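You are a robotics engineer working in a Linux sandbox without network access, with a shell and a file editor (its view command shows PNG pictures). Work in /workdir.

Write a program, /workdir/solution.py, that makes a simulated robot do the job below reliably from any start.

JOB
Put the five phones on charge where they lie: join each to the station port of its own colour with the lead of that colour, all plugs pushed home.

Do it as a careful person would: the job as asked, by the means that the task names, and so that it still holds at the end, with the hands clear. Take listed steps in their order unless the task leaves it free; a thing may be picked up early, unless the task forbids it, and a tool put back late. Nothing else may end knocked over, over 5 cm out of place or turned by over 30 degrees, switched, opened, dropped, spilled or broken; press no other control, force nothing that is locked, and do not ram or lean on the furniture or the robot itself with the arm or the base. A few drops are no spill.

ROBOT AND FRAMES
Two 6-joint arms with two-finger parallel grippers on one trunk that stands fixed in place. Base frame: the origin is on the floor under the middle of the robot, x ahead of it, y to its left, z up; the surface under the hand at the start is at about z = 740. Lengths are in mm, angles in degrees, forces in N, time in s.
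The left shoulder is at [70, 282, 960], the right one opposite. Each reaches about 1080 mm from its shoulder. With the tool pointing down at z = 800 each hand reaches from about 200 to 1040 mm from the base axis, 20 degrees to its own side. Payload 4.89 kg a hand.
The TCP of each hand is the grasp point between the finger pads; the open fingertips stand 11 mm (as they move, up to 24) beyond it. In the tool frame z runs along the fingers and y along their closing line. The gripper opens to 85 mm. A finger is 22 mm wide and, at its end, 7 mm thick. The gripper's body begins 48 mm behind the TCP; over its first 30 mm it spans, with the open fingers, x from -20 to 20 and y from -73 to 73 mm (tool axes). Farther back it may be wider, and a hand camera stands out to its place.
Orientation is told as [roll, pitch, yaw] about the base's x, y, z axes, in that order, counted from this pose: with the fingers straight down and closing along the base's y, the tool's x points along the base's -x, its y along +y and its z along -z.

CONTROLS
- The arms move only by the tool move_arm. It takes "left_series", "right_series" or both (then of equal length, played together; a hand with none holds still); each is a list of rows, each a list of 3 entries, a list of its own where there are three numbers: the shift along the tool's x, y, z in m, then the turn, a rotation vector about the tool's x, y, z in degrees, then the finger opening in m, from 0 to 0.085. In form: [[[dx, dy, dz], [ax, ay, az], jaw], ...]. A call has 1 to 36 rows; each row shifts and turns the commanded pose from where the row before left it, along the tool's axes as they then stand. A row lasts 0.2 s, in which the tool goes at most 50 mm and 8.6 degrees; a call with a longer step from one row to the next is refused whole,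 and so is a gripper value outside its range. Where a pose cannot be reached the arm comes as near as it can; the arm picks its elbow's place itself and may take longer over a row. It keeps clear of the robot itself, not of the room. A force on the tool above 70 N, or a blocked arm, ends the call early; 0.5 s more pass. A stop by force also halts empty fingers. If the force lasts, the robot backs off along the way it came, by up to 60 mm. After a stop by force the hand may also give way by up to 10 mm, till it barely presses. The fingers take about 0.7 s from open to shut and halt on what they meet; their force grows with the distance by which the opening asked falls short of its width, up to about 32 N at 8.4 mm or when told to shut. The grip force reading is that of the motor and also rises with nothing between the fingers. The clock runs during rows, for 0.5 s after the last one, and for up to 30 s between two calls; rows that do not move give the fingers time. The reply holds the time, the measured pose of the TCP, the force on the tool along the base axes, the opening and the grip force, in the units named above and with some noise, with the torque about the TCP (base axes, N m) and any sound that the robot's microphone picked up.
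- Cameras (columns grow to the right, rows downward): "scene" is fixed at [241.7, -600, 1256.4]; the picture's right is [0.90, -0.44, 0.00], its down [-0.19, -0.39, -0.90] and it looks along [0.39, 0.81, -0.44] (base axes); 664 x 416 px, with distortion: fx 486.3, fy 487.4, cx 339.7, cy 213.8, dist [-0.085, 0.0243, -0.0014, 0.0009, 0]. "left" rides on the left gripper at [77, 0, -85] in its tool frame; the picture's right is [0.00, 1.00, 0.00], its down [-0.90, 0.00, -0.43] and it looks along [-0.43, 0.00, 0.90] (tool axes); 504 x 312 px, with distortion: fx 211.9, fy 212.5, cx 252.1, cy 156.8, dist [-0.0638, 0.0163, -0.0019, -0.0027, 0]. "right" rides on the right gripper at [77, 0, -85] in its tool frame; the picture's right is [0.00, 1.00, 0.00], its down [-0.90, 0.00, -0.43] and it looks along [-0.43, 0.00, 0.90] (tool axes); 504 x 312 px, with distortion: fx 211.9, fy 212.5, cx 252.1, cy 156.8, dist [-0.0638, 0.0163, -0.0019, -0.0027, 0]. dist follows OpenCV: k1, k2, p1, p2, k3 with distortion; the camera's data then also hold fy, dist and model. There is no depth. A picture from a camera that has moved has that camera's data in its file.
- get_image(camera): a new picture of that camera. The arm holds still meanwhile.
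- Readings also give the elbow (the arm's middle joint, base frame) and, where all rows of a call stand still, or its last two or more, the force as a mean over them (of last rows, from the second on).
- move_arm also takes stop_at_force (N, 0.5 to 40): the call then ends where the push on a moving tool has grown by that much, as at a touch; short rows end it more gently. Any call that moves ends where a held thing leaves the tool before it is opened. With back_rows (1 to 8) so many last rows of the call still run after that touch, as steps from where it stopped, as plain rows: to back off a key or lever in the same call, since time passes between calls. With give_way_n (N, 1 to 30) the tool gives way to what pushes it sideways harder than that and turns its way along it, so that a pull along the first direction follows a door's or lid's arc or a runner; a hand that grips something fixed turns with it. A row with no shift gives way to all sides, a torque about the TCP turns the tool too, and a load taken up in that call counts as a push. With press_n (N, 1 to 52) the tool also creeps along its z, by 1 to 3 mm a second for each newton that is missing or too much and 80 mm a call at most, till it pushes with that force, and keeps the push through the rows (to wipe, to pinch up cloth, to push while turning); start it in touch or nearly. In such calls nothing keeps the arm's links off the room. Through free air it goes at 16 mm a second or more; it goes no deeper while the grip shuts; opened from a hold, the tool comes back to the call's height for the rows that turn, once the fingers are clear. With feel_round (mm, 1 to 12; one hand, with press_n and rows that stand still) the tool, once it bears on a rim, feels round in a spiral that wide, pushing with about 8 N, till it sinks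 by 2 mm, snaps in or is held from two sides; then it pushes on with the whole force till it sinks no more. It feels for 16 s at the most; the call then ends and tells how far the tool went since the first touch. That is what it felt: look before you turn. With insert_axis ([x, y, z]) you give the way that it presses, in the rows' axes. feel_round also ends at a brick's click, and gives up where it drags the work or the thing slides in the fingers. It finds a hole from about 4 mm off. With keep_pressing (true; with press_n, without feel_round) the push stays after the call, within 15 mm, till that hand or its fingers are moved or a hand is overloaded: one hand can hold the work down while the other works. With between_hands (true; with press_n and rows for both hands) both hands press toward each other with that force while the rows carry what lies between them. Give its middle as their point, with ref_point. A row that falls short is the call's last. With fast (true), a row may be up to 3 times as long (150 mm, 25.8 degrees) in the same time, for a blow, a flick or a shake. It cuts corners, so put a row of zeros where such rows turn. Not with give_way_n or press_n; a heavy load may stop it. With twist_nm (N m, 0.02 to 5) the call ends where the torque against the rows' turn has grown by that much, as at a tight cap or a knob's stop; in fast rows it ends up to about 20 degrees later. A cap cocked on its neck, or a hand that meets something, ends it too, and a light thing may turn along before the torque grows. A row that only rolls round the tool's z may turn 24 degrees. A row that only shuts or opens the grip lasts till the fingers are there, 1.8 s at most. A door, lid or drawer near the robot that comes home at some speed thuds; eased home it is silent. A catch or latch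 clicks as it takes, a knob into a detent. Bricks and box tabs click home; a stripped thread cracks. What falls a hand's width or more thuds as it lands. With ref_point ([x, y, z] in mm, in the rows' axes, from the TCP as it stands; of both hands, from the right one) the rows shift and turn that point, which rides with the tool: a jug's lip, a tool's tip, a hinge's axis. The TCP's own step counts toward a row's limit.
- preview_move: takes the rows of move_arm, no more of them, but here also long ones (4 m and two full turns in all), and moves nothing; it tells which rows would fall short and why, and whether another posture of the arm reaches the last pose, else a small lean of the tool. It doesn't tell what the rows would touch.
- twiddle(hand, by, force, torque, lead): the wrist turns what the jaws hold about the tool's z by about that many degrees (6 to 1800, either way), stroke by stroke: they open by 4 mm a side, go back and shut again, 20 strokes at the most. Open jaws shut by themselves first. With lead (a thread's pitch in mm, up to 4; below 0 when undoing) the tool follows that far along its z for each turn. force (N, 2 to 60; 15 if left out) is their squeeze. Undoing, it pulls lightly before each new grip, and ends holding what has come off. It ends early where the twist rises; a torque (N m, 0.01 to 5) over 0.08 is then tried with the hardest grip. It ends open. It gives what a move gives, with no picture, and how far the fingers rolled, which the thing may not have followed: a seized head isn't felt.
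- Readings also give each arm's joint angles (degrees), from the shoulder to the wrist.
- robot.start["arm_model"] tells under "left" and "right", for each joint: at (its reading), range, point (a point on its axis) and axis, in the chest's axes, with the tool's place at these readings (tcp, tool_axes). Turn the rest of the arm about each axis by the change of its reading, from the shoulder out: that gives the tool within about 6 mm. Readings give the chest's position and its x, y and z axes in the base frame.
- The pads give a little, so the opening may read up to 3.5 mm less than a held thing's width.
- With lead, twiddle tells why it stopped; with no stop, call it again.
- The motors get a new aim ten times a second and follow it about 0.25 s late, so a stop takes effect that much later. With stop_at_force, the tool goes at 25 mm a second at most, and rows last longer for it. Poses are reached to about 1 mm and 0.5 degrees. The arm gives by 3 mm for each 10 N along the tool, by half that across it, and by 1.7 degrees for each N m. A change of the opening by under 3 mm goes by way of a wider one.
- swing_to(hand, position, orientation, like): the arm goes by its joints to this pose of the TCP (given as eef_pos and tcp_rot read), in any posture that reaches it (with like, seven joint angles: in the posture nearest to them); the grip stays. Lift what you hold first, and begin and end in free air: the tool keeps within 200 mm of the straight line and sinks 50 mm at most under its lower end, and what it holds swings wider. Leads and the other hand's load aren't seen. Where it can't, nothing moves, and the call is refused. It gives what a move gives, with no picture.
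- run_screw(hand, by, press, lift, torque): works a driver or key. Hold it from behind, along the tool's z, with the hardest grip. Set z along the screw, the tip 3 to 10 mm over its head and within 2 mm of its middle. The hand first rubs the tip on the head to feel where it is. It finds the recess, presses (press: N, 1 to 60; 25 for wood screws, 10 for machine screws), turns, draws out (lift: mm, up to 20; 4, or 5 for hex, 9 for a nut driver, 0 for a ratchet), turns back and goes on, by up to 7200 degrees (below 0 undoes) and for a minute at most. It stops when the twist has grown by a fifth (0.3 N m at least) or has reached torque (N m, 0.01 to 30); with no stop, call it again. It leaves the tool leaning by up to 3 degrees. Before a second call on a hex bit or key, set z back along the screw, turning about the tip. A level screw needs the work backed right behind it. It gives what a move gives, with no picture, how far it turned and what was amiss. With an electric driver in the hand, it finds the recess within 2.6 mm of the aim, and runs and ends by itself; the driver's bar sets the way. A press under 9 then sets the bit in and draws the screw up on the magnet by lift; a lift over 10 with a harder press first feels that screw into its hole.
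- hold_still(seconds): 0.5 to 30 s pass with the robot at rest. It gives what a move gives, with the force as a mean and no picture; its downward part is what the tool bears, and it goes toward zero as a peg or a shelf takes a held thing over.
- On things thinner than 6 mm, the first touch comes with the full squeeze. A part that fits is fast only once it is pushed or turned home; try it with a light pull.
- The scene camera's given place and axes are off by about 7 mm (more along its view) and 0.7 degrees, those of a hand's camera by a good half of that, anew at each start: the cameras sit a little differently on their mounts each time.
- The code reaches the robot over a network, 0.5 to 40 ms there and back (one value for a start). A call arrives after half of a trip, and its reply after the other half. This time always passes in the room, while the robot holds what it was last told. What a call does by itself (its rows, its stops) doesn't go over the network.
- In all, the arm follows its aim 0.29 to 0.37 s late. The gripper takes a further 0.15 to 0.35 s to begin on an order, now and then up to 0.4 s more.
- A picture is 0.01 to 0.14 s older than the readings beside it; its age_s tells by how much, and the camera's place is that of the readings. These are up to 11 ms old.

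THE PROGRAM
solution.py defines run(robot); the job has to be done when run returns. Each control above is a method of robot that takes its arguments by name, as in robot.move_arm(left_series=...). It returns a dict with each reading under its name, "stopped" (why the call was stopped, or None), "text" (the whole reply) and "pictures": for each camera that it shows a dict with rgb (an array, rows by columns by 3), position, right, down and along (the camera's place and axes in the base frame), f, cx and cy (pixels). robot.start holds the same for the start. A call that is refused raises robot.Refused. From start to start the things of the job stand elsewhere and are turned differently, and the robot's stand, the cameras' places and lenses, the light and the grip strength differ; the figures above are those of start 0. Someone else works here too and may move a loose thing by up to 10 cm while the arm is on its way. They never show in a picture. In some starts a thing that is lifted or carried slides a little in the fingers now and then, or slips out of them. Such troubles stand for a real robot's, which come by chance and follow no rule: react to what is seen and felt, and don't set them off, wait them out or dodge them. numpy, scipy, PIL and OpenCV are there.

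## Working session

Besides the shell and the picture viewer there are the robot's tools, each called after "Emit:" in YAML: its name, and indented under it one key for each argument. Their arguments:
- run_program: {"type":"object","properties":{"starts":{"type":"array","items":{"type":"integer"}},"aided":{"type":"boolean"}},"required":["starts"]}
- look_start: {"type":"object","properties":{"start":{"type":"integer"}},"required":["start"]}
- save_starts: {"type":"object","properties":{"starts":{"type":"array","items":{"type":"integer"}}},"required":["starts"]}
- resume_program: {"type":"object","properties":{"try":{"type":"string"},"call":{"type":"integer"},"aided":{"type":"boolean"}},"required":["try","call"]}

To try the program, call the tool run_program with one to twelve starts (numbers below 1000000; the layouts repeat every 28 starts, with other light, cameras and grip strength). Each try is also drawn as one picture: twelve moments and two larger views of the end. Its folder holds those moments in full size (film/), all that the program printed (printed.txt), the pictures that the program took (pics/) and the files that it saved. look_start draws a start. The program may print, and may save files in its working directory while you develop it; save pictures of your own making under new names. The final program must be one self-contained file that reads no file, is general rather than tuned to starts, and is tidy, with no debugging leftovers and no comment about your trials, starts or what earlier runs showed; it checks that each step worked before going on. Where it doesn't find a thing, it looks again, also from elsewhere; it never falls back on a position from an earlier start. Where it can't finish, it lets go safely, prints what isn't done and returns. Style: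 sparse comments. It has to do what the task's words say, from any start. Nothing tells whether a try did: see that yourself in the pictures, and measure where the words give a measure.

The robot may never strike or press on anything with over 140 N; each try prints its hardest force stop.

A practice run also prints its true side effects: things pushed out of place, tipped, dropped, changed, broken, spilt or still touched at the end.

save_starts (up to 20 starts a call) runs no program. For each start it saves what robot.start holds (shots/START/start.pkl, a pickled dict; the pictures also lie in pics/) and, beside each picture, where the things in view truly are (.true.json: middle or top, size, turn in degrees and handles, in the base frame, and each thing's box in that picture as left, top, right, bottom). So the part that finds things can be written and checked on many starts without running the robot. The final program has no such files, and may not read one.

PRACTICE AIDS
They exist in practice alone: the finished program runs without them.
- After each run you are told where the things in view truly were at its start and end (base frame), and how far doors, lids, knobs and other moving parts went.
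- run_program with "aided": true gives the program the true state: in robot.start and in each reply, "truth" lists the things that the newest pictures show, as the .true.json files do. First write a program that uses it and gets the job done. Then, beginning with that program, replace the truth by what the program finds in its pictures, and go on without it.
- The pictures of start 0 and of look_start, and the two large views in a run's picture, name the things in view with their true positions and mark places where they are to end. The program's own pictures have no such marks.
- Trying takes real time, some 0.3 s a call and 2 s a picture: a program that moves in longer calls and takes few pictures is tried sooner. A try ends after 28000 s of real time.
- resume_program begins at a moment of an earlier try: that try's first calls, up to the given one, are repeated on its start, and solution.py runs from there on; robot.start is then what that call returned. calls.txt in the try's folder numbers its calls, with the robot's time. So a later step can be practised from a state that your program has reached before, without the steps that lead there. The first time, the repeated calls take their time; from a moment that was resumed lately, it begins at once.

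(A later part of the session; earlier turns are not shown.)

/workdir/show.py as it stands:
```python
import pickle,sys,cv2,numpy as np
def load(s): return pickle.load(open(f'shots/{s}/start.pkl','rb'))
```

View /workdir/v/a.png

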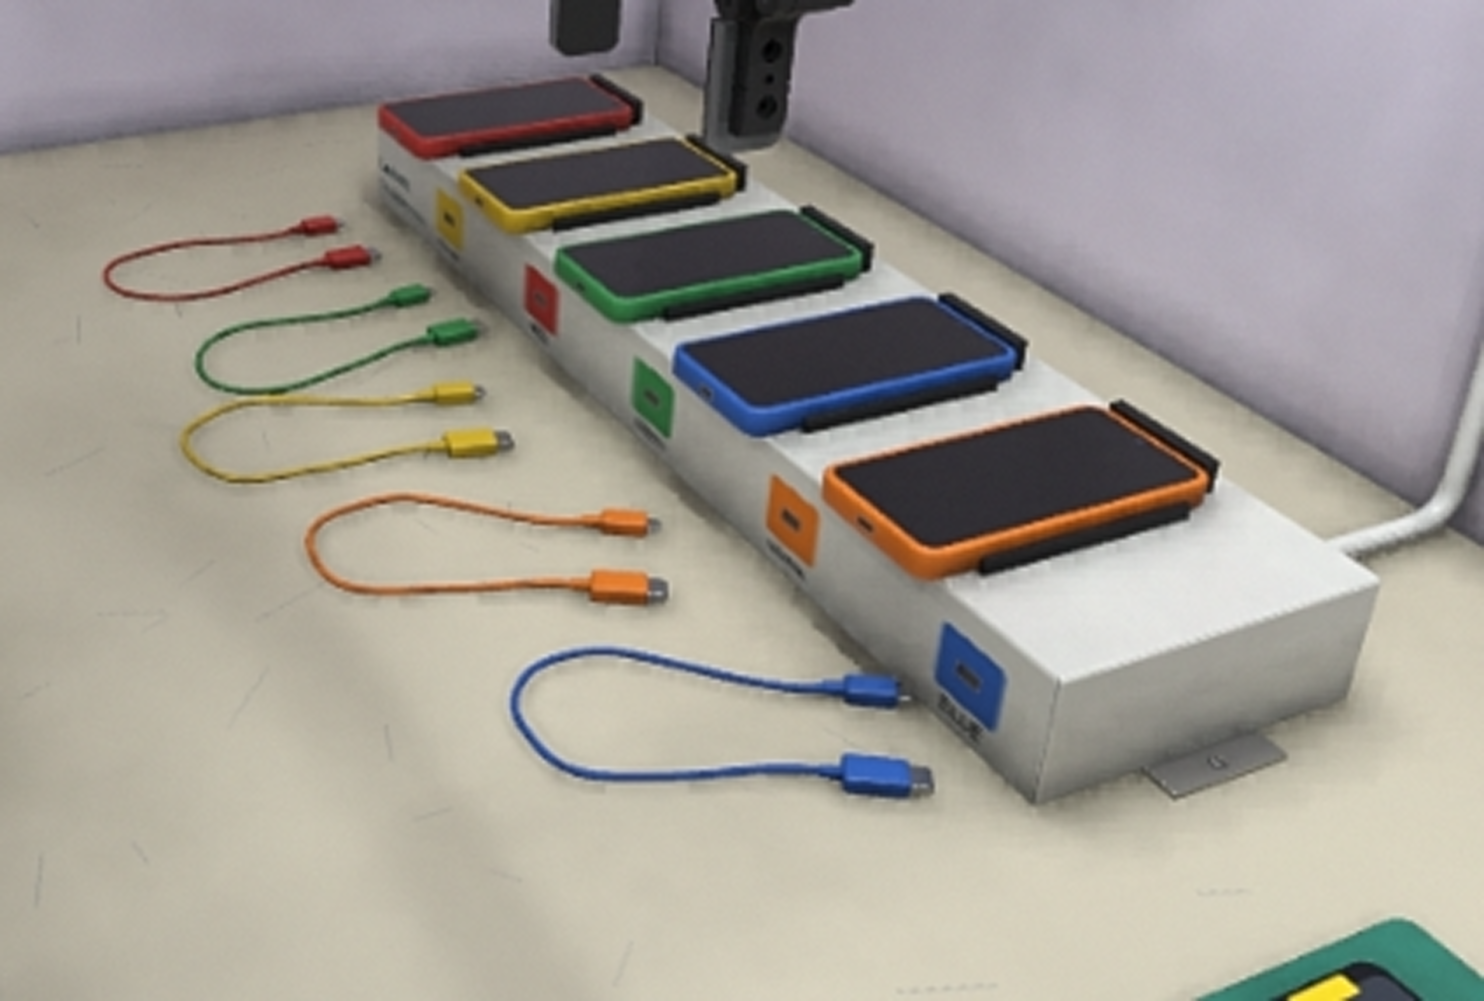

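View /workdir/v/b.png

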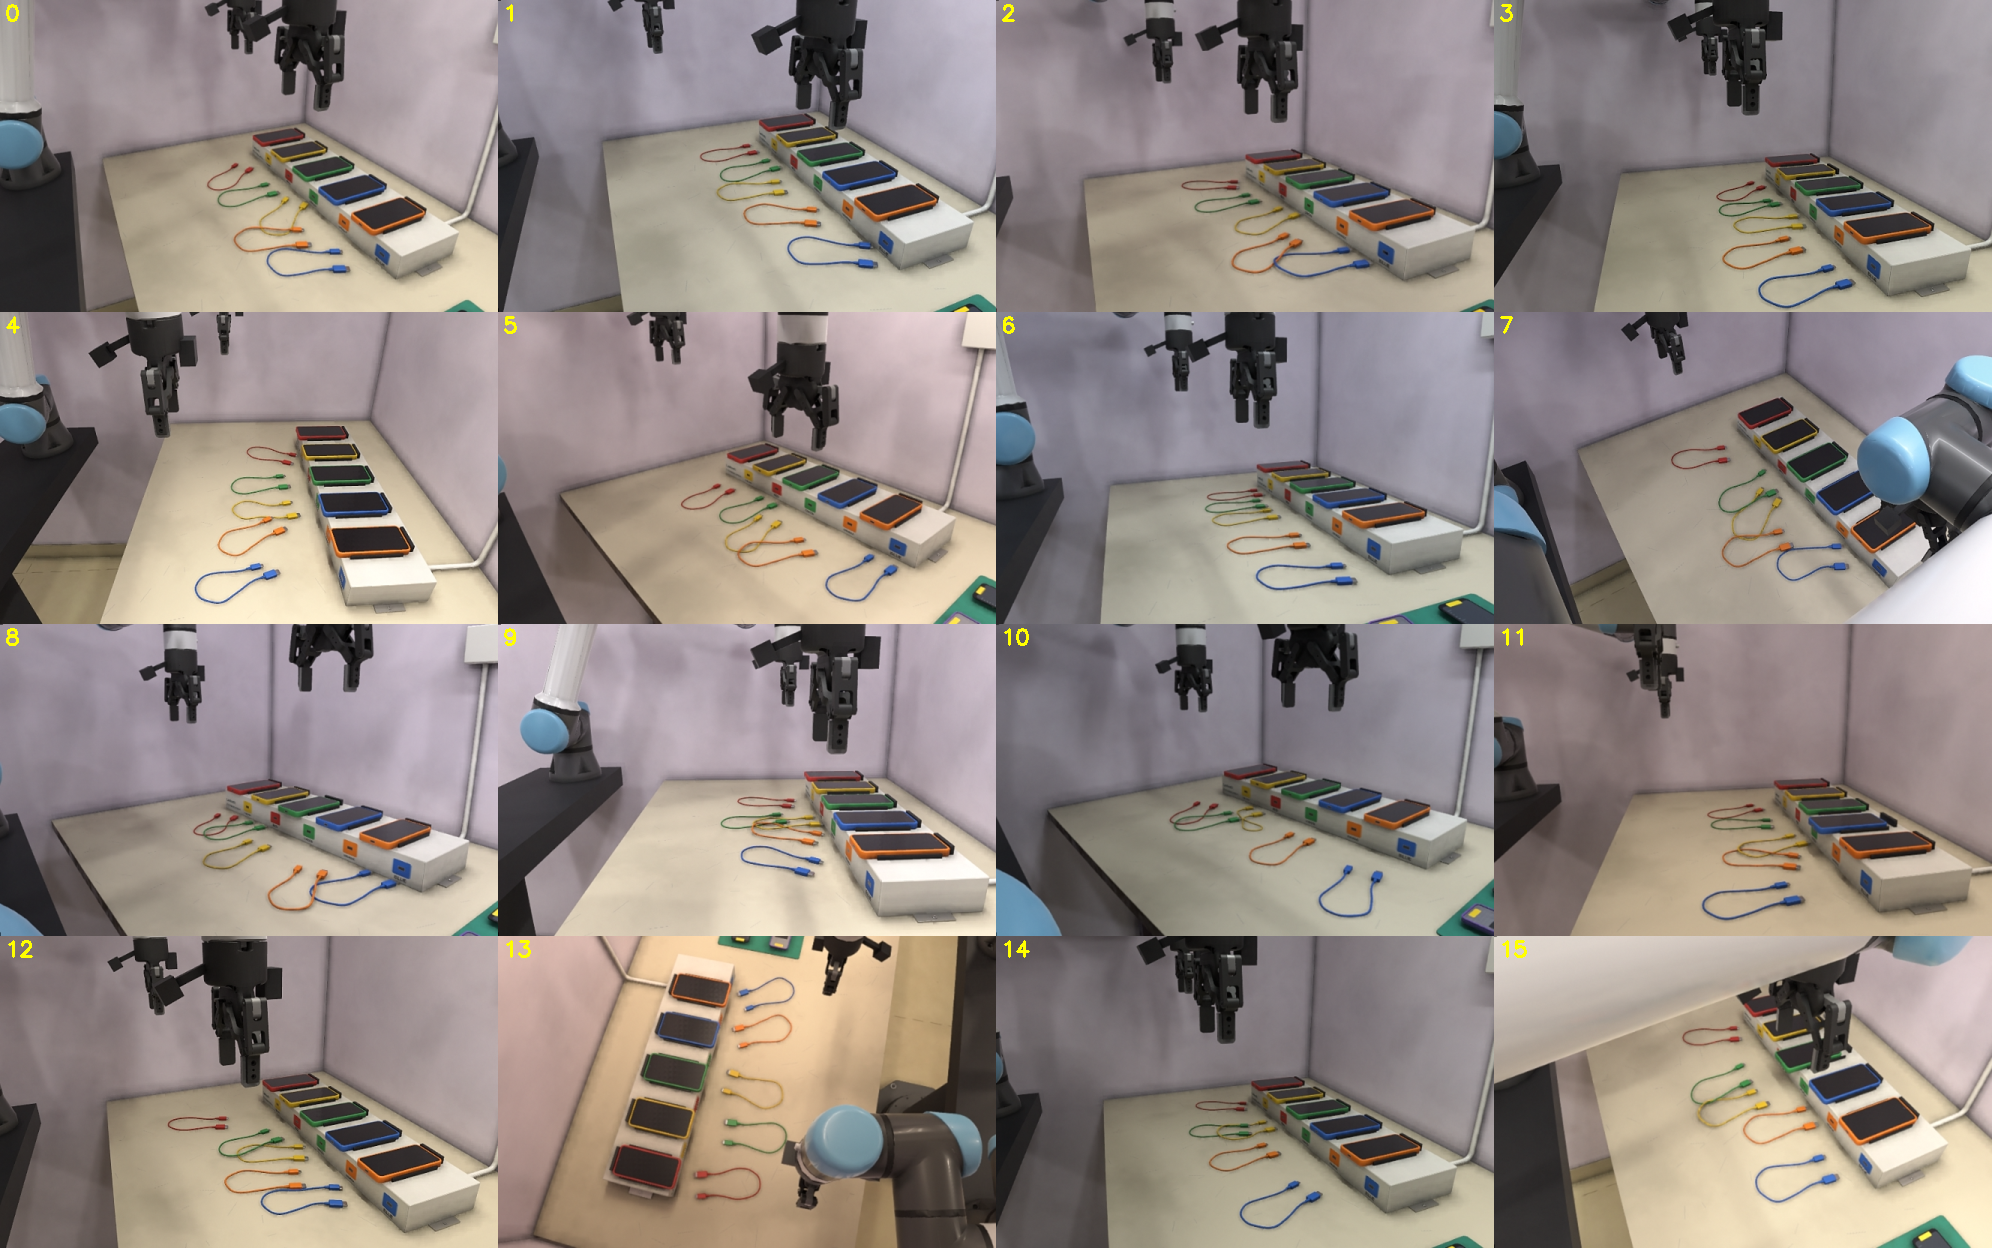

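View /workdir/v/c.png

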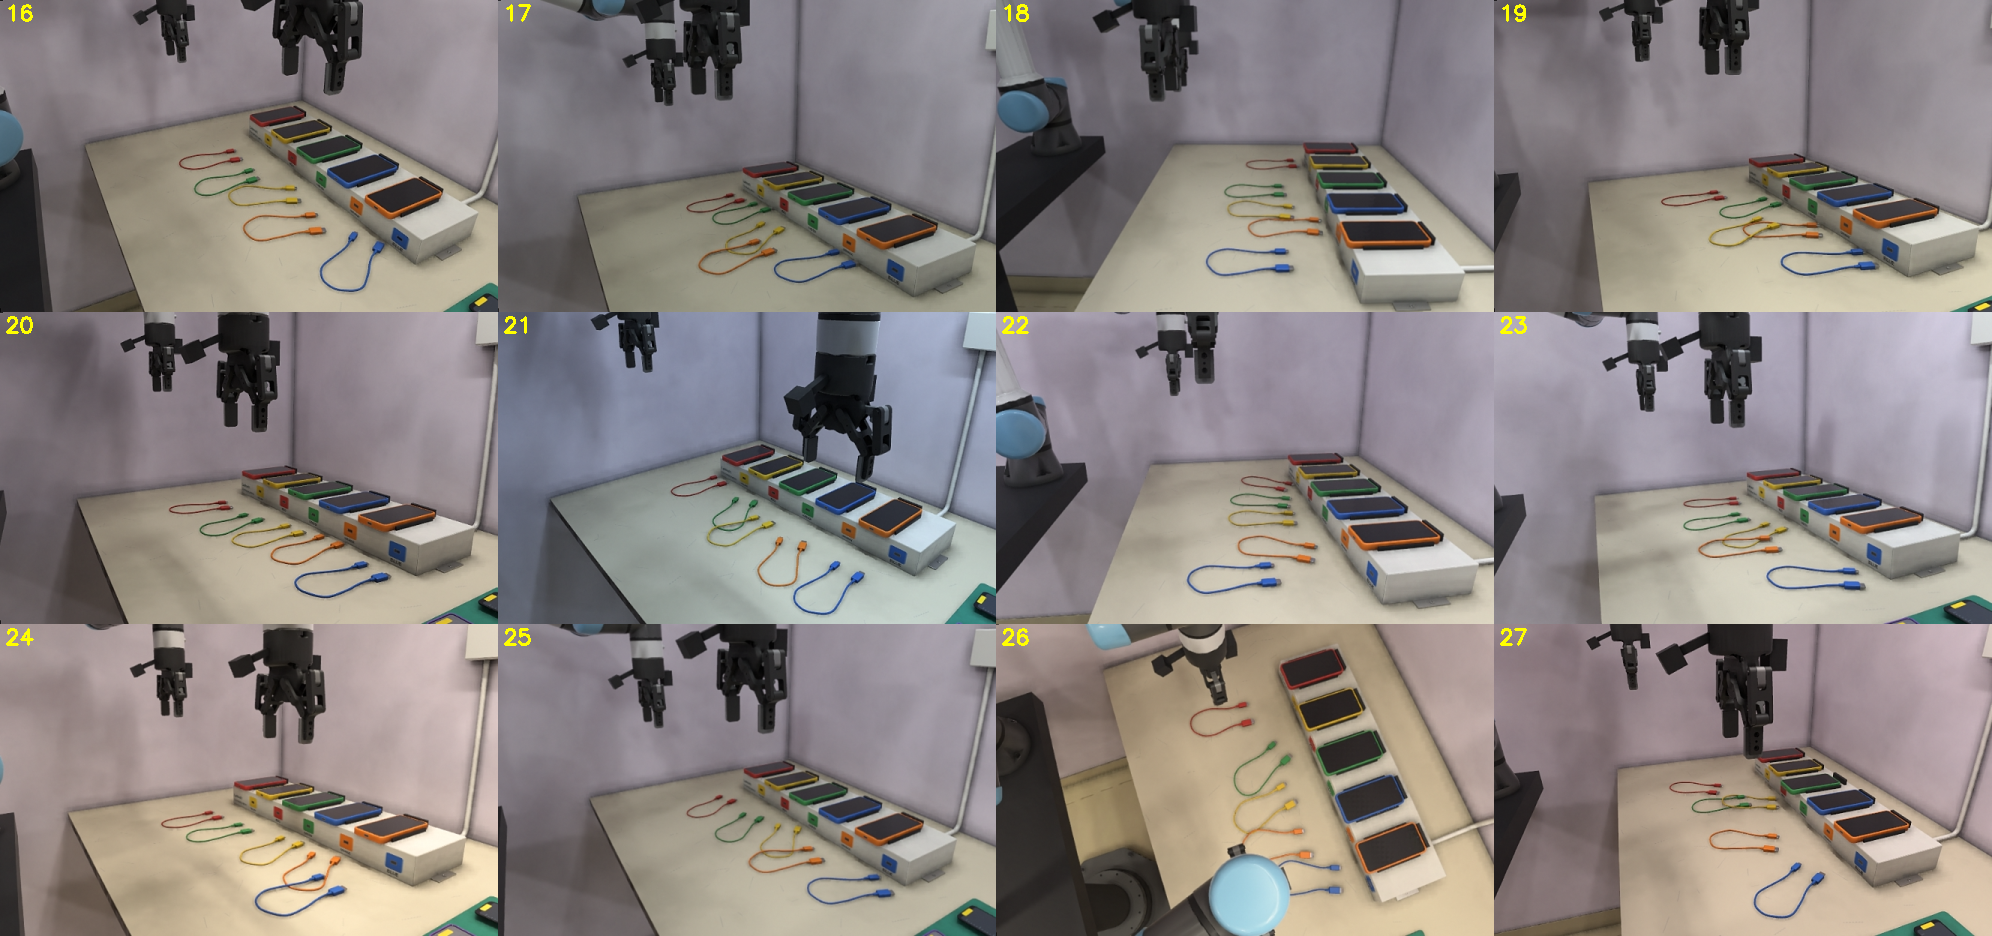

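```bash
cd /workdir; python3 -c "
import json,glob
from show import *
names=set()
for s in range(28):
    T={}
    for f in glob.glob(f'shots/{s}/pics/*.true.json'):
        for t in json.load(open(f))['things']: T[t['name']]=t
    names|=set(T)
    st=load(s)
    print(s,st['left_eef_pos'],st['right_eef_pos'],st['chest position'],st['pictures']['left']['f'],st['pictures']['right']['f'])
    for n,t in T.items():
        if 'plug' not in n and 'lead' not in n: print('     ',n,t['centre'],t.get('size'),t.get('yaw'),t.get('tilt'))
    print('      ',' | '.join('%s %d,%d,%d y%d t%d'%(n[0]+n.split()[1][0],*t['centre'],t['yaw'],t['tilt']) for n,t in T.items() if 'plug' in n))
print(names)
"
```

```text
0 [648.6, 326.2, 1106.0] [538.5, -155.0, 1109.4] [0.1, 0.1, 960.1] 211.9 211.9
      red cased phone [788.0, 354.0, 809.0] [76.0, 155.0, 14.0] -90.0 0
       sr 627,342,744 y-57 t90 | wr 656,296,744 y-57 t90 | sg 656,194,744 y-92 t90 | wg 654,140,744 y-92 t90 | sy 668,98,744 y-56 t90 | wy 699,53,744 y-57 t90 | so 628,-26,745 y-115 t86 | wo 610,-78,744 y-113 t90 | sb 660,-128,744 y-115 t90 | wb 637,-177,744 y-115 t90
1 [513.8, 333.2, 1065.4] [654.8, -205.2, 1046.7] [-0.2, 0.1, 959.9] 211.9 211.9
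      orange cased phone [887.0, -142.0, 809.0] [76.0, 155.0, 14.0] -90.0 0
       sr 762,371,744 y-90 t90 | wr 762,317,744 y-90 t90 | sg 775,252,744 y-84 t90 | wg 779,198,744 y-84 t90 | sy 748,132,744 y-103 t90 | wy 735,79,744 y-103 t90 | so 770,-16,744 y-120 t90 | wo 743,-62,744 y-120 t90 | sb 802,-168,744 y-122 t90 | wb 772,-214,744 y-122 t90
2 [579.9, 453.5, 1047.0] [609.6, -102.7, 1022.9] [-0.0, -0.0, 960.1] 211.9 211.9
      orange cased phone [887.0, -92.0, 809.0] [76.0, 155.0, 14.0] -90.0 0
       sr 762,410,744 y-117 t90 | wr 737,362,744 y-117 t90 | sg 747,288,744 y-89 t90 | wg 747,234,744 y-89 t90 | sy 778,164,744 y-72 t90 | wy 794,112,744 y-72 t90 | so 718,29,744 y-71 t90 | wo 725,-10,745 y-60 t86 | sb 792,-73,744 y-103 t90 | wb 790,-129,744 y-102 t90
3 [647.9, 425.7, 1085.7] [590.0, -182.7, 1062.3] [0.0, 0.0, 960.2] 211.9 211.9
      red cased phone [888.0, 354.0, 809.0] [76.0, 155.0, 14.0] -90.0 0
       sr 753,355,744 y-59 t90 | wr 772,306,744 y-59 t90 | sg 757,203,744 y-91 t90 | wg 770,172,744 y-83 t90 | sy 786,86,744 y-100 t90 | wy 776,33,744 y-100 t90 | so 723,-16,744 y-82 t90 | wo 730,-69,744 y-82 t90 | sb 760,-147,744 y-84 t90 | wb 766,-201,744 y-84 t90
4 [636.1, 460.7, 1084.8] [558.8, -40.5, 1096.0] [0.0, -0.0, 960.0] 211.9 211.9
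      red cased phone [938.0, 454.0, 809.0] [76.0, 155.0, 14.0] -90.0 0
       sr 845,426,744 y-116 t90 | wr 821,377,744 y-116 t90 | sg 788,301,744 y-84 t90 | wg 793,247,744 y-84 t90 | sy 792,173,744 y-79 t90 | wy 802,120,744 y-79 t90 | so 736,108,744 y-61 t90 | wo 763,66,744 y-64 t90 | sb 699,-44,744 y-77 t90 | wb 729,-66,744 y-70 t90
5 [587.8, 404.0, 1113.0] [551.1, -102.0, 1029.9] [-0.1, -0.0, 960.0] 211.9 211.9
      orange cased phone [837.0, -142.0, 809.0] [76.0, 155.0, 14.0] -90.0 0
       sr 683,336,744 y-79 t90 | wr 693,283,744 y-79 t90 | sg 729,194,744 y-90 t90 | wg 728,140,744 y-90 t90 | sy 655,113,744 y-74 t90 | wy 669,61,744 y-74 t90 | so 660,-22,744 y-117 t89 | wo 639,-72,744 y-116 t90 | sb 725,-167,744 y-90 t90 | wb 723,-221,744 y-90 t90
6 [524.7, 408.5, 1061.8] [547.4, -119.8, 1013.2] [-0.0, 0.1, 960.0] 211.9 211.9
      orange cased phone [837.0, -92.0, 809.0] [76.0, 155.0, 14.0] -90.0 0
       sr 731,388,744 y-94 t90 | wr 727,334,744 y-94 t90 | sg 702,284,744 y-96 t90 | wg 695,231,744 y-96 t90 | sy 697,192,744 y-94 t90 | wy 692,139,744 y-94 t90 | so 691,17,744 y-101 t90 | wo 680,-36,744 y-101 t90 | sb 701,-141,744 y-107 t90 | wb 684,-192,744 y-107 t90
7 [582.7, 405.7, 1041.1] [691.5, -251.5, 1025.2] [-0.1, -0.0, 960.0] 211.9 211.9
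      orange cased phone [837.0, -142.0, 809.0] [76.0, 155.0, 14.0] -90.0 0
       sr 678,353,744 y-112 t90 | wr 657,303,744 y-112 t90 | sg 724,200,744 y-78 t90 | wg 704,124,745 y-93 t88 | sy 681,145,744 y-64 t90 | wy 698,89,744 y-63 t90 | so 646,13,745 y-107 t87 | wo 637,-32,744 y-105 t90 | sb 741,-98,744 y-121 t90 | wb 712,-144,744 y-121 t90
8 [517.1, 321.0, 1030.7] [551.1, -101.2, 1101.6] [0.1, -0.1, 960.0] 211.9 211.9
      yellow cased phone [788.0, 280.0, 809.0] [76.0, 155.0, 14.0] -90.0 0
       sr 652,396,744 y-56 t90 | wr 680,351,744 y-58 t90 | sg 689,293,745 y-96 t88 | wg 690,244,744 y-92 t90 | sy 605,182,744 y-80 t90 | wy 614,129,744 y-80 t90 | so 602,2,744 y-63 t90 | wo 624,-44,745 y-62 t87 | sb 695,-90,744 y-99 t90 | wb 695,-146,744 y-97 t90
9 [697.9, 320.2, 1026.3] [675.6, -268.2, 1013.4] [0.1, -0.0, 960.0] 211.9 211.9
      red cased phone [838.0, 354.0, 809.0] [76.0, 155.0, 14.0] -90.0 0
       sr 712,327,744 y-106 t90 | wr 696,275,744 y-106 t90 | sg 660,206,744 y-78 t90 | wg 667,152,744 y-79 t90 | sy 739,181,744 y-84 t90 | wy 747,129,745 y-85 t87 | so 740,75,744 y-119 t90 | wo 713,29,744 y-119 t90 | sb 709,-62,744 y-123 t90 | wb 679,-107,744 y-123 t90
10 [635.3, 342.4, 1014.9] [541.8, -143.4, 1053.3] [0.1, 0.0, 960.0] 211.9 211.9
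      red cased phone [838.0, 354.0, 809.0] [76.0, 155.0, 14.0] -90.0 0
       sr 645,359,744 y-61 t90 | wr 671,311,744 y-61 t90 | sg 665,240,745 y-102 t88 | wg 649,191,744 y-101 t90 | sy 734,236,744 y-104 t90 | wy 720,183,744 y-104 t90 | so 686,33,744 y-82 t90 | wo 692,-21,744 y-82 t90 | sb 652,-155,744 y-69 t90 | wb 670,-206,744 y-69 t90
11 [536.9, 316.9, 1032.0] [536.8, -160.7, 1095.2] [0.2, -0.0, 960.0] 211.9 211.9
       sr 777,363,744 y-71 t90 | wr 794,312,744 y-71 t90 | sg 796,219,744 y-103 t90 | wg 784,166,744 y-103 t90 | sy 824,90,744 y-76 t90 | wy 839,38,744 y-76 t90 | so 799,-20,745 y-115 t86 | wo 778,-68,744 y-114 t90 | sb 739,-138,744 y-83 t90 | wb 745,-192,744 y-83 t90
12 [503.8, 333.5, 1074.1] [540.4, -148.0, 1065.3] [-0.0, -0.1, 960.0] 211.9 211.9
      purple phone body [713.0, -379.0, 754.0] [124.0, 58.0, 8.0] -92.0 0
       sr 660,369,744 y-111 t90 | wr 639,319,744 y-111 t90 | sg 740,249,744 y-79 t90 | wg 750,192,745 y-79 t87 | sy 785,142,744 y-113 t90 | wy 763,93,744 y-113 t90 | so 725,47,744 y-110 t90 | wo 706,-3,744 y-110 t90 | sb 777,-36,744 y-116 t90 | wb 752,-85,744 y-116 t90
13 [534.2, 393.7, 1042.6] [559.8, -29.4, 1013.0] [-0.0, 0.2, 960.1] 211.9 211.9
      orange cased phone [887.0, -42.0, 809.0] [76.0, 155.0, 14.0] -90.0 0
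       sr 748,490,744 y-74 t90 | wr 763,438,744 y-74 t90 | sg 715,343,744 y-84 t90 | wg 720,289,744 y-84 t90 | sy 753,208,744 y-95 t90 | wy 748,154,744 y-95 t90 | so 742,65,744 y-62 t90 | wo 767,17,744 y-62 t90 | sb 752,-53,744 y-57 t90 | wb 781,-98,744 y-57 t90
14 [610.1, 397.0, 1106.2] [529.9, -182.9, 1075.8] [0.2, -0.1, 960.2] 211.9 211.9
      red cased phone [887.0, 354.0, 809.0] [76.0, 155.0, 14.0] -90.0 0
       sr 781,385,744 y-117 t90 | wr 755,337,744 y-117 t90 | sg 719,211,744 y-110 t90 | wg 700,161,744 y-110 t90 | sy 775,215,744 y-87 t90 | wy 777,161,744 y-87 t90 | so 716,80,744 y-83 t90 | wo 722,27,744 y-83 t90 | sb 706,-107,744 y-71 t90 | wb 723,-158,744 y-71 t90
15 [591.0, 334.0, 1055.2] [544.6, -131.5, 1109.6] [0.1, -0.1, 960.0] 211.9 211.9
      yellow cased phone [787.0, 280.0, 809.0] [76.0, 155.0, 14.0] -90.0 0
       sr 669,420,744 y-107 t90 | wr 653,369,744 y-107 t90 | sg 617,252,744 y-77 t90 | wg 605,185,745 y-78 t86 | sy 605,151,744 y-89 t90 | wy 610,101,744 y-90 t90 | so 689,51,744 y-97 t90 | wo 682,-3,744 y-97 t90 | sb 653,-88,744 y-95 t90 | wb 647,-142,744 y-95 t90
16 [559.5, 464.9, 1014.4] [544.2, -133.9, 1113.9] [-0.1, -0.1, 960.0] 211.9 211.9
      red cased phone [837.0, 404.0, 809.0] [76.0, 155.0, 14.0] -90.0 0
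       sr 665,378,744 y-99 t90 | wr 656,325,744 y-99 t90 | sg 659,254,744 y-90 t90 | wg 645,210,744 y-90 t90 | sy 708,134,744 y-120 t90 | wy 683,86,744 y-119 t90 | so 686,21,744 y-112 t90 | wo 665,-29,744 y-112 t90 | sb 720,-82,744 y-64 t90 | wb 743,-131,744 y-64 t90
17 [627.8, 429.8, 1033.9] [555.4, -74.2, 1098.0] [0.0, 0.0, 960.0] 211.9 211.9
      red cased phone [938.0, 404.0, 809.0] [76.0, 155.0, 14.0] -90.0 0
       sr 806,414,744 y-82 t90 | wr 812,361,744 y-82 t90 | sg 834,320,744 y-80 t90 | wg 843,267,744 y-80 t90 | sy 784,189,744 y-64 t90 | wy 807,140,744 y-64 t90 | so 725,114,745 y-82 t87 | wo 730,60,744 y-82 t90 | sb 850,-8,744 y-95 t90 | wb 844,-61,744 y-95 t90
18 [490.9, 347.1, 1012.8] [551.1, -101.5, 1078.2] [0.1, -0.0, 960.0] 211.9 211.9
       sr 824,463,744 y-86 t90 | wr 827,410,744 y-86 t90 | sg 767,258,744 y-90 t90 | wg 766,204,744 y-90 t90 | sy 782,138,744 y-101 t90 | wy 771,85,744 y-101 t90 | so 837,71,744 y-100 t90 | wo 827,18,744 y-100 t90 | sb 747,-55,744 y-89 t90 | wb 748,-109,744 y-89 t90
19 [504.2, 351.1, 1110.8] [548.6, -114.9, 1078.9] [0.0, -0.3, 960.0] 211.9 211.9
      orange cased phone [887.0, -142.0, 809.0] [76.0, 155.0, 14.0] -90.0 0
       sr 674,321,744 y-91 t90 | wr 672,267,744 y-91 t90 | sg 774,212,744 y-76 t90 | wg 786,159,744 y-76 t90 | sy 699,86,744 y-71 t90 | wy 715,35,745 y-72 t87 | so 794,6,744 y-120 t90 | wo 767,-40,744 y-120 t90 | sb 799,-142,744 y-109 t90 | wb 781,-193,744 y-109 t90
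20 [559.6, 342.7, 1066.9] [546.9, -123.6, 1012.2] [0.1, -0.1, 960.0] 211.9 211.9
      orange cased phone [887.0, -142.0, 809.0] [76.0, 155.0, 14.0] -90.0 0
       sr 714,329,744 y-104 t90 | wr 700,277,744 y-104 t90 | sg 713,196,744 y-77 t90 | wg 724,143,744 y-77 t90 | sy 760,75,744 y-91 t90 | wy 758,21,744 y-91 t90 | so 785,-21,744 y-83 t90 | wo 791,-75,744 y-83 t90 | sb 763,-170,744 y-96 t90 | wb 757,-223,744 y-96 t90
21 [616.5, 378.1, 1108.3] [631.1, -197.5, 1035.4] [0.1, 0.1, 959.9] 211.9 211.9
      orange cased phone [937.0, -142.0, 809.0] [76.0, 155.0, 14.0] -90.0 0
       sr 837,403,744 y-96 t90 | wr 831,349,744 y-96 t90 | sg 797,242,744 y-62 t90 | wg 822,194,744 y-62 t90 | sy 771,135,745 y-99 t87 | wy 777,89,744 y-95 t90 | so 748,19,744 y-61 t90 | wo 774,-29,744 y-61 t90 | sb 772,-121,744 y-84 t90 | wb 777,-175,744 y-84 t90
22 [474.0, 418.9, 1033.0] [547.1, -121.4, 1109.5] [-0.0, -0.2, 959.9] 211.9 211.9
      purple phone body [713.0, -329.0, 754.0] [124.0, 58.0, 8.0] -92.0 0
       sr 799,419,744 y-128 t90 | wr 765,377,744 y-128 t90 | sg 763,307,744 y-110 t90 | wg 744,257,744 y-110 t90 | sy 747,211,744 y-102 t90 | wy 736,158,744 y-102 t90 | so 754,49,744 y-116 t90 | wo 730,1,744 y-116 t90 | sb 649,-11,744 y-91 t90 | wb 647,-65,744 y-91 t90
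23 [493.0, 345.9, 1033.5] [557.3, -58.7, 1022.6] [0.1, 0.2, 960.0] 211.9 211.9
      orange cased phone [887.0, -42.0, 809.0] [76.0, 155.0, 14.0] -90.0 0
       sr 751,457,744 y-105 t90 | wr 736,405,744 y-105 t90 | sg 701,304,744 y-88 t90 | wg 702,250,744 y-88 t90 | sy 738,195,744 y-69 t90 | wy 757,145,744 y-69 t90 | so 697,108,747 y-105 t87 | wo 688,50,744 y-106 t90 | sb 771,-96,744 y-120 t90 | wb 743,-142,744 y-120 t90
24 [541.1, 412.1, 1036.9] [559.1, -38.9, 1019.4] [-0.1, -0.2, 960.0] 211.9 211.9
      orange cased phone [837.0, -42.0, 809.0] [76.0, 155.0, 14.0] -90.0 0
       sr 652,449,744 y-89 t90 | wr 652,395,744 y-89 t90 | sg 671,312,744 y-97 t90 | wg 664,259,744 y-97 t90 | sy 705,171,744 y-76 t90 | wy 718,119,744 y-76 t90 | so 704,56,744 y-62 t90 | wo 729,8,744 y-62 t90 | sb 646,-29,745 y-90 t87 | wb 640,-86,744 y-90 t90
25 [550.2, 352.2, 1021.8] [546.6, -122.7, 1101.3] [0.0, -0.1, 960.0] 211.9 211.9
      red cased phone [938.0, 404.0, 809.0] [76.0, 155.0, 14.0] -90.0 0
       sr 758,417,744 y-69 t90 | wr 777,366,744 y-69 t90 | sg 756,264,744 y-61 t90 | wg 782,216,744 y-61 t90 | sy 801,154,744 y-50 t90 | wy 835,112,744 y-50 t90 | so 793,20,745 y-108 t87 | wo 776,-31,744 y-108 t90 | sb 836,-145,744 y-115 t90 | wb 812,-194,744 y-115 t90
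26 [609.2, 287.9, 1017.2] [547.2, -120.5, 1056.2] [-0.0, -0.1, 960.0] 211.9 211.9
      yellow cased phone [888.0, 230.0, 809.0] [76.0, 155.0, 14.0] -90.0 0
       sr 690,347,744 y-96 t90 | wr 683,293,744 y-96 t90 | sg 724,209,744 y-67 t90 | wg 745,159,744 y-67 t90 | sy 706,96,744 y-80 t90 | wy 712,43,744 y-81 t90 | so 706,-26,744 y-105 t90 | wo 702,-87,744 y-111 t90 | sb 759,-141,744 y-111 t90 | wb 739,-191,744 y-111 t90
27 [484.7, 345.2, 1079.0] [597.6, -202.1, 1071.4] [0.0, -0.0, 960.0] 211.9 211.9
      purple phone body [763.0, -379.0, 754.0] [124.0, 58.0, 8.0] -92.0 0
       sr 708,369,744 y-119 t90 | wr 680,322,744 y-119 t90 | sg 751,264,744 y-96 t90 | wg 745,210,744 y-96 t90 | sy 835,223,744 y-113 t90 | wy 814,174,744 y-113 t90 | so 755,36,744 y-119 t90 | wo 728,-11,744 y-119 t90 | sb 754,-93,744 y-60 t90 | wb 781,-140,744 y-60 t90
{'purple phone body', 'small red plug', 'green charging lead', 'orange charging lead', 'small yellow plug', 'wide orange plug', 'wide yellow plug', 'orange cased phone', 'small blue plug', 'red charging lead', 'small green plug', 'red cased phone', 'yellow charging lead', 'small orange plug', 'yellow cased phone', 'wide green plug', 'wide red plug', 'wide blue plug', 'blue charging lead'}
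```

```bash
cd /workdir; cat > solution.py <<'E'
import numpy as np, pickle, time
from scipy.spatial.transform import Rotation as Rot
R0=np.diag([-1.,1,-1])
def ori(rpy): return Rot.from_euler('xyz',rpy,degrees=True).as_matrix()@R0
class A:
    def __init__(s,robot): s.r=robot; s.last=robot.start; s.jaw={'left':85,'right':85}; s.shots=[]
    def pose(s,h): return np.array(s.last[h+'_eef_pos'],float), ori(s.last[h+'_tcp_rot'])
    def go(s,h,p,R,jaw=None,step=40,**kw):
        p0,Ra=s.pose(h); p=np.array(p,float)
        if jaw is not None: s.jaw[h]=jaw
        rv=Rot.from_matrix(Ra.T@R).as_rotvec()
        n=int(max(1,np.ceil(np.linalg.norm(p-p0)/step),np.ceil(np.degrees(np.linalg.norm(rv))/8)))
        rows=[]
        for i in range(n):
            Ri=Ra@Rot.from_rotvec(rv*i/n).as_matrix()
            rows.append([(Ri.T@(p-p0)/n/1000).tolist(),np.degrees(rv/n).tolist(),s.jaw[h]/1000])
        rows+= [[[0,0,0],[0,0,0],s.jaw[h]/1000]]*2
        t=time.time()
        s.last=s.r.move_arm(**{h+'_series':rows},**kw)
        print('go',h,p,'->',s.last[h+'_eef_pos'],s.last[h+'_tcp_rot'],s.last[h+'_force'],s.last[h+'_width'],s.last['stopped'],s.last['clock'],list(s.last.get('pictures',{})),round(time.time()-t,2))
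    def shot(s,c):
        t=time.time()
        r=s.r.get_image(camera=c); s.shots.append(r); print('shot',len(s.shots)-1,round(time.time()-t,2),r.get('clock')); return r
def run(robot):
    a=A(robot)
    print([t['name'] for t in robot.start['truth']] if isinstance(robot.start['truth'],list) else robot.start['truth'])
    a.go('right',[700,-150,900],ori([0,0,0])); print(a.last['text']); r=a.shot('right'); print(r['text'], list(r))
    a.go('right',[765,-210,800],ori([0,0,-32])); a.shot('right')
    a.go('right',[765,-210,790],ori([0,-25,-32]),jaw=30); a.shot('right')
    a.go('right',[780,-204,810],ori([0,-45,0]),jaw=85); a.shot('right')
    a.go('right',[780,-142,840],ori([0,-45,0])); a.shot('right')
    a.go('right',[770,-142,830],ori([0,-60,0])); a.shot('right')
    a.go('right',[770,-80,830],ori([0,-60,0])); a.shot('right')
    a.go('right',[700,-80,860],ori([0,-25,0]),jaw=14); a.shot('right'); a.shot('scene')
    a.go('right',[800,-80,920],ori([0,0,0]),jaw=85); a.shot('right')
    a.go('right',[900,-80,900],ori([0,0,0]),jaw=85); a.shot('right')
    pickle.dump(a.shots,open('shots.pkl','wb'))
E
```

```text
(no output)
```

Emit:
run_program:
  starts: [1]
  aided: true

```text
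start 1: the program ran to its end; ended at 19 s after 21 calls; force stops 0; side effects: none; picture: runs/004_start1/film.png
truly, at the start (base frame, mm): red charging lead middle [672.0, 344.0, 742.0]; small red plug middle [762.0, 371.0, 744.0], turned -90.0 degrees; wide red plug middle [762.0, 317.0, 744.0], turned -90.0 degrees; green charging lead middle [687.0, 217.0, 742.0]; small green plug middle [775.0, 252.0, 744.0], turned -84.0 degrees; wide green plug middle [779.0, 198.0, 744.0], turned -84.0 degrees; yellow charging lead middle [654.0, 126.0, 742.0]; small yellow plug middle [748.0, 132.0, 744.0], turned -103.0 degrees; wide yellow plug middle [735.0, 79.0, 744.0], turned -103.0 degrees; orange charging lead middle [679.0, 6.0, 742.0]; small orange plug middle [770.0, -16.0, 744.0], turned -120.0 degrees; wide orange plug middle [743.0, -62.0, 744.0], turned -120.0 degrees; blue charging lead middle [711.0, -143.0, 742.0]; small blue plug middle [802.0, -168.0, 744.0], turned -122.0 degrees; wide blue plug middle [772.0, -214.0, 744.0], turned -122.0 degrees; orange cased phone middle [887.0, -142.0, 809.0], turned -90.0 degrees
truly, at the end (base frame, mm): red charging lead middle [672.0, 344.0, 742.0]; small red plug middle [762.0, 371.0, 744.0], turned -90.0 degrees; wide red plug middle [762.0, 317.0, 744.0], turned -90.0 degrees; green charging lead middle [687.0, 217.0, 742.0]; small green plug middle [775.0, 252.0, 744.0], turned -84.0 degrees; wide green plug middle [779.0, 198.0, 744.0], turned -84.0 degrees; yellow charging lead middle [654.0, 126.0, 742.0]; small yellow plug middle [748.0, 132.0, 744.0], turned -103.0 degrees; wide yellow plug middle [735.0, 79.0, 744.0], turned -103.0 degrees; orange charging lead middle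 [679.0, 6.0, 742.0]; small orange plug middle [770.0, -16.0, 744.0], turned -120.0 degrees; wide orange plug middle [743.0, -62.0, 744.0], turned -120.0 degrees; blue charging lead middle [711.0, -143.0, 742.0]; small blue plug middle [802.0, -168.0, 744.0], turned -122.0 degrees; wide blue plug middle [772.0, -214.0, 744.0], turned -122.0 degrees; blue cased phone middle [887.0, -18.0, 809.0], turned -90.0 degrees
['red charging lead', 'small red plug', 'wide red plug', 'green charging lead', 'small green plug', 'wide green plug', 'yellow charging lead', 'small yellow plug', 'wide yellow plug', 'orange charging lead', 'small orange plug', 'wide orange plug', 'blue charging lead', 'small blue plug', 'wide blue plug', 'orange cased phone']
go right [ 700. -150.  900.] -> [699.5, -148.7, 901.1] [0.0, 0.0, 0.0] [0.2, 0.1, -0.1] 85.0 None 2.2 [] 2.08
clock: 2.2
left_eef_pos: [513.8, 333.2, 1065.5]
left_tcp_rot: [0.0, 0.0, 0.0]
left_force: [0.1, -0.3, 0.2]
left_mean force: [-0.06, -0.15, -0.29]
left_wrist_torque: [0.0, -0.01, 0.01]
left_width: 85.4
left_grasp_force: 0.2
left_joint angles: [-6.1, -5.8, 0.0, 106.9, 101.1, 90.0, -6.1]
left_elbow: [20.9, 410.9, 1386.6]
right_eef_pos: [699.5, -148.7, 901.1]
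right_tcp_rot: [0.0, 0.0, 0.0]
right_force: [0.2, 0.1, -0.1]
right_mean force: [0.69, 0.06, -0.37]
right_wrist_torque: [-0.03, 0.01, -0.01]
right_width: 85.0
right_grasp_force: 0.0
right_joint angles: [11.9, 32.8, 0.0, 83.5, 116.3, 90.0, 11.9]
right_elbow: [284.2, -364.6, 1318.7]
right joints allow a turn about the tool's z of: [160.0, -180.0]
chest position: [-0.2, 0.1, 959.9]
chest axes: [[1.0, 0.0, 0.0], [0.0, 1.0, 0.0], [0.0, 0.0, 1.0]]
shot 0 1.21 None
taken ['stopped', 'text', 'taken', 'truth', 'pictures']
go right [ 765. -210.  800.] -> [764.5, -210.2, 800.0] [-0.1, -0.1, -31.9] [0.5, 0.2, 0.1] 85.0 None 4.1 [] 2.01
shot 1 1.15 None
go right [ 765. -210.  790.] -> [766.0, -211.2, 788.9] [0.1, -24.7, -32.1] [0.8, 0.4, -0.1] 29.6 None 6.1 [] 1.86
shot 2 1.63 None
go right [ 780. -204.  810.] -> [779.6, -204.0, 810.5] [-0.2, -45.1, -0.1] [0.4, -1.0, 0.1] 85.4 None 8.3 [] 1.93
shot 3 1.17 None
go right [ 780. -142.  840.] -> [780.0, -140.9, 840.3] [-0.2, -45.1, 0.4] [-0.1, -1.3, -1.2] 85.4 None 9.8 [] 1.2
shot 4 1.14 None
go right [ 770. -142.  830.] -> [770.5, -143.0, 829.3] [0.6, -60.1, -0.4] [0.4, 0.2, -0.5] 85.4 None 11.4 [] 1.36
shot 5 1.53 None
go right [770. -80. 830.] -> [770.3, -80.4, 830.6] [-0.4, -59.9, 0.4] [-0.2, 0.3, 0.4] 85.4 None 13.0 [] 1.64
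shot 6 1.2 None
go right [700. -80. 860.] -> [698.7, -78.4, 859.6] [0.0, -24.9, -0.2] [-1.1, -0.4, 0.1] 14.5 None 15.1 [] 2.18
shot 7 1.12 None
shot 8 1.39 None
go right [800. -80. 920.] -> [801.1, -81.4, 919.8] [0.1, -0.1, -0.2] [0.2, -0.5, -0.2] 85.1 None 17.1 [] 1.87
shot 9 1.19 None
go right [900. -80. 900.] -> [899.6, -78.8, 900.5] [0.0, -0.1, 0.3] [0.3, -0.1, -0.1] 85.1 None 19.0 [] 2.06
shot 10 1.15 None
```

```bash
cd /workdir; ls -R runs/004_start1 | head -70; cat runs/004_start1/calls.txt | head; cat > mont.py <<'E'
import sys,cv2,numpy as np,glob
def mont(files,out,cols=2,scale=2,crop=None):
    ims=[]
    for f in files:
        im=cv2.imread(f) if isinstance(f,str) else f
        if crop: im=im[crop[1]:crop[3],crop[0]:crop[2]]
        im=cv2.resize(im,None,fx=scale,fy=scale,interpolation=cv2.INTER_CUBIC)
        if isinstance(f,str): cv2.putText(im,f.split('/')[-1],(5,18),0,0.6,(0,0,255),2)
        ims.append(im)
    h=max(i.shape[0] for i in ims); w=max(i.shape[1] for i in ims)
    ims=[np.pad(i,((0,h-i.shape[0]),(0,w-i.shape[1]),(0,0))) for i in ims]
    while len(ims)%cols: ims.append(np.zeros_like(ims[0]))
    cv2.imwrite(out,np.vstack([np.hstack(ims[i:i+cols]) for i in range(0,len(ims),cols)]))
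if __name__=='__main__':
    mont(sys.argv[4:],sys.argv[1],int(sys.argv[2]),float(sys.argv[3]))
E
F=($(ls runs/004_start1/pics/*right.png)); echo ${F[@]}; python3 mont.py v/a.png 2 2 ${F[@]:1:4};  python3 mont.py v/b.png 2 2 ${F[@]:5:6}
```

```text
runs/004_start1:
calls.txt
film
film.png
pics
printed.txt
shots.pkl
solution.py

runs/004_start1/film:
00_0s.png
01_0s.png
02_6s.png
03_6s.png
04_6s.png
05_11s.png
06_11s.png
07_15s.png
08_15s.png
09_15s.png
10_19s.png
11_19s.png

runs/004_start1/pics:
000_left.json
000_left.png
000_right.json
000_right.png
000_scene.json
000_scene.png
002_right.json
002_right.png
004_right.json
004_right.png
007_right.json
007_right.png
009_right.json
009_right.png
011_right.json
011_right.png
014_right.json
014_right.png
016_right.json
016_right.png
018_right.json
018_right.png
019_scene.json
019_scene.png
021_right.json
021_right.png
023_right.json
023_right.png
1 2.2 s move_arm
2 2.2 s get_image
3 4.1 s move_arm
4 4.2 s get_image
5 6.1 s move_arm
6 6.1 s get_image
7 8.3 s move_arm
8 8.3 s get_image
9 9.8 s move_arm
10 9.9 s get_image
runs/004_start1/pics/000_right.png runs/004_start1/pics/002_right.png runs/004_start1/pics/004_right.png runs/004_start1/pics/007_right.png runs/004_start1/pics/009_right.png runs/004_start1/pics/011_right.png runs/004_start1/pics/014_right.png runs/004_start1/pics/016_right.png runs/004_start1/pics/018_right.png runs/004_start1/pics/021_right.png runs/004_start1/pics/023_right.png
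```

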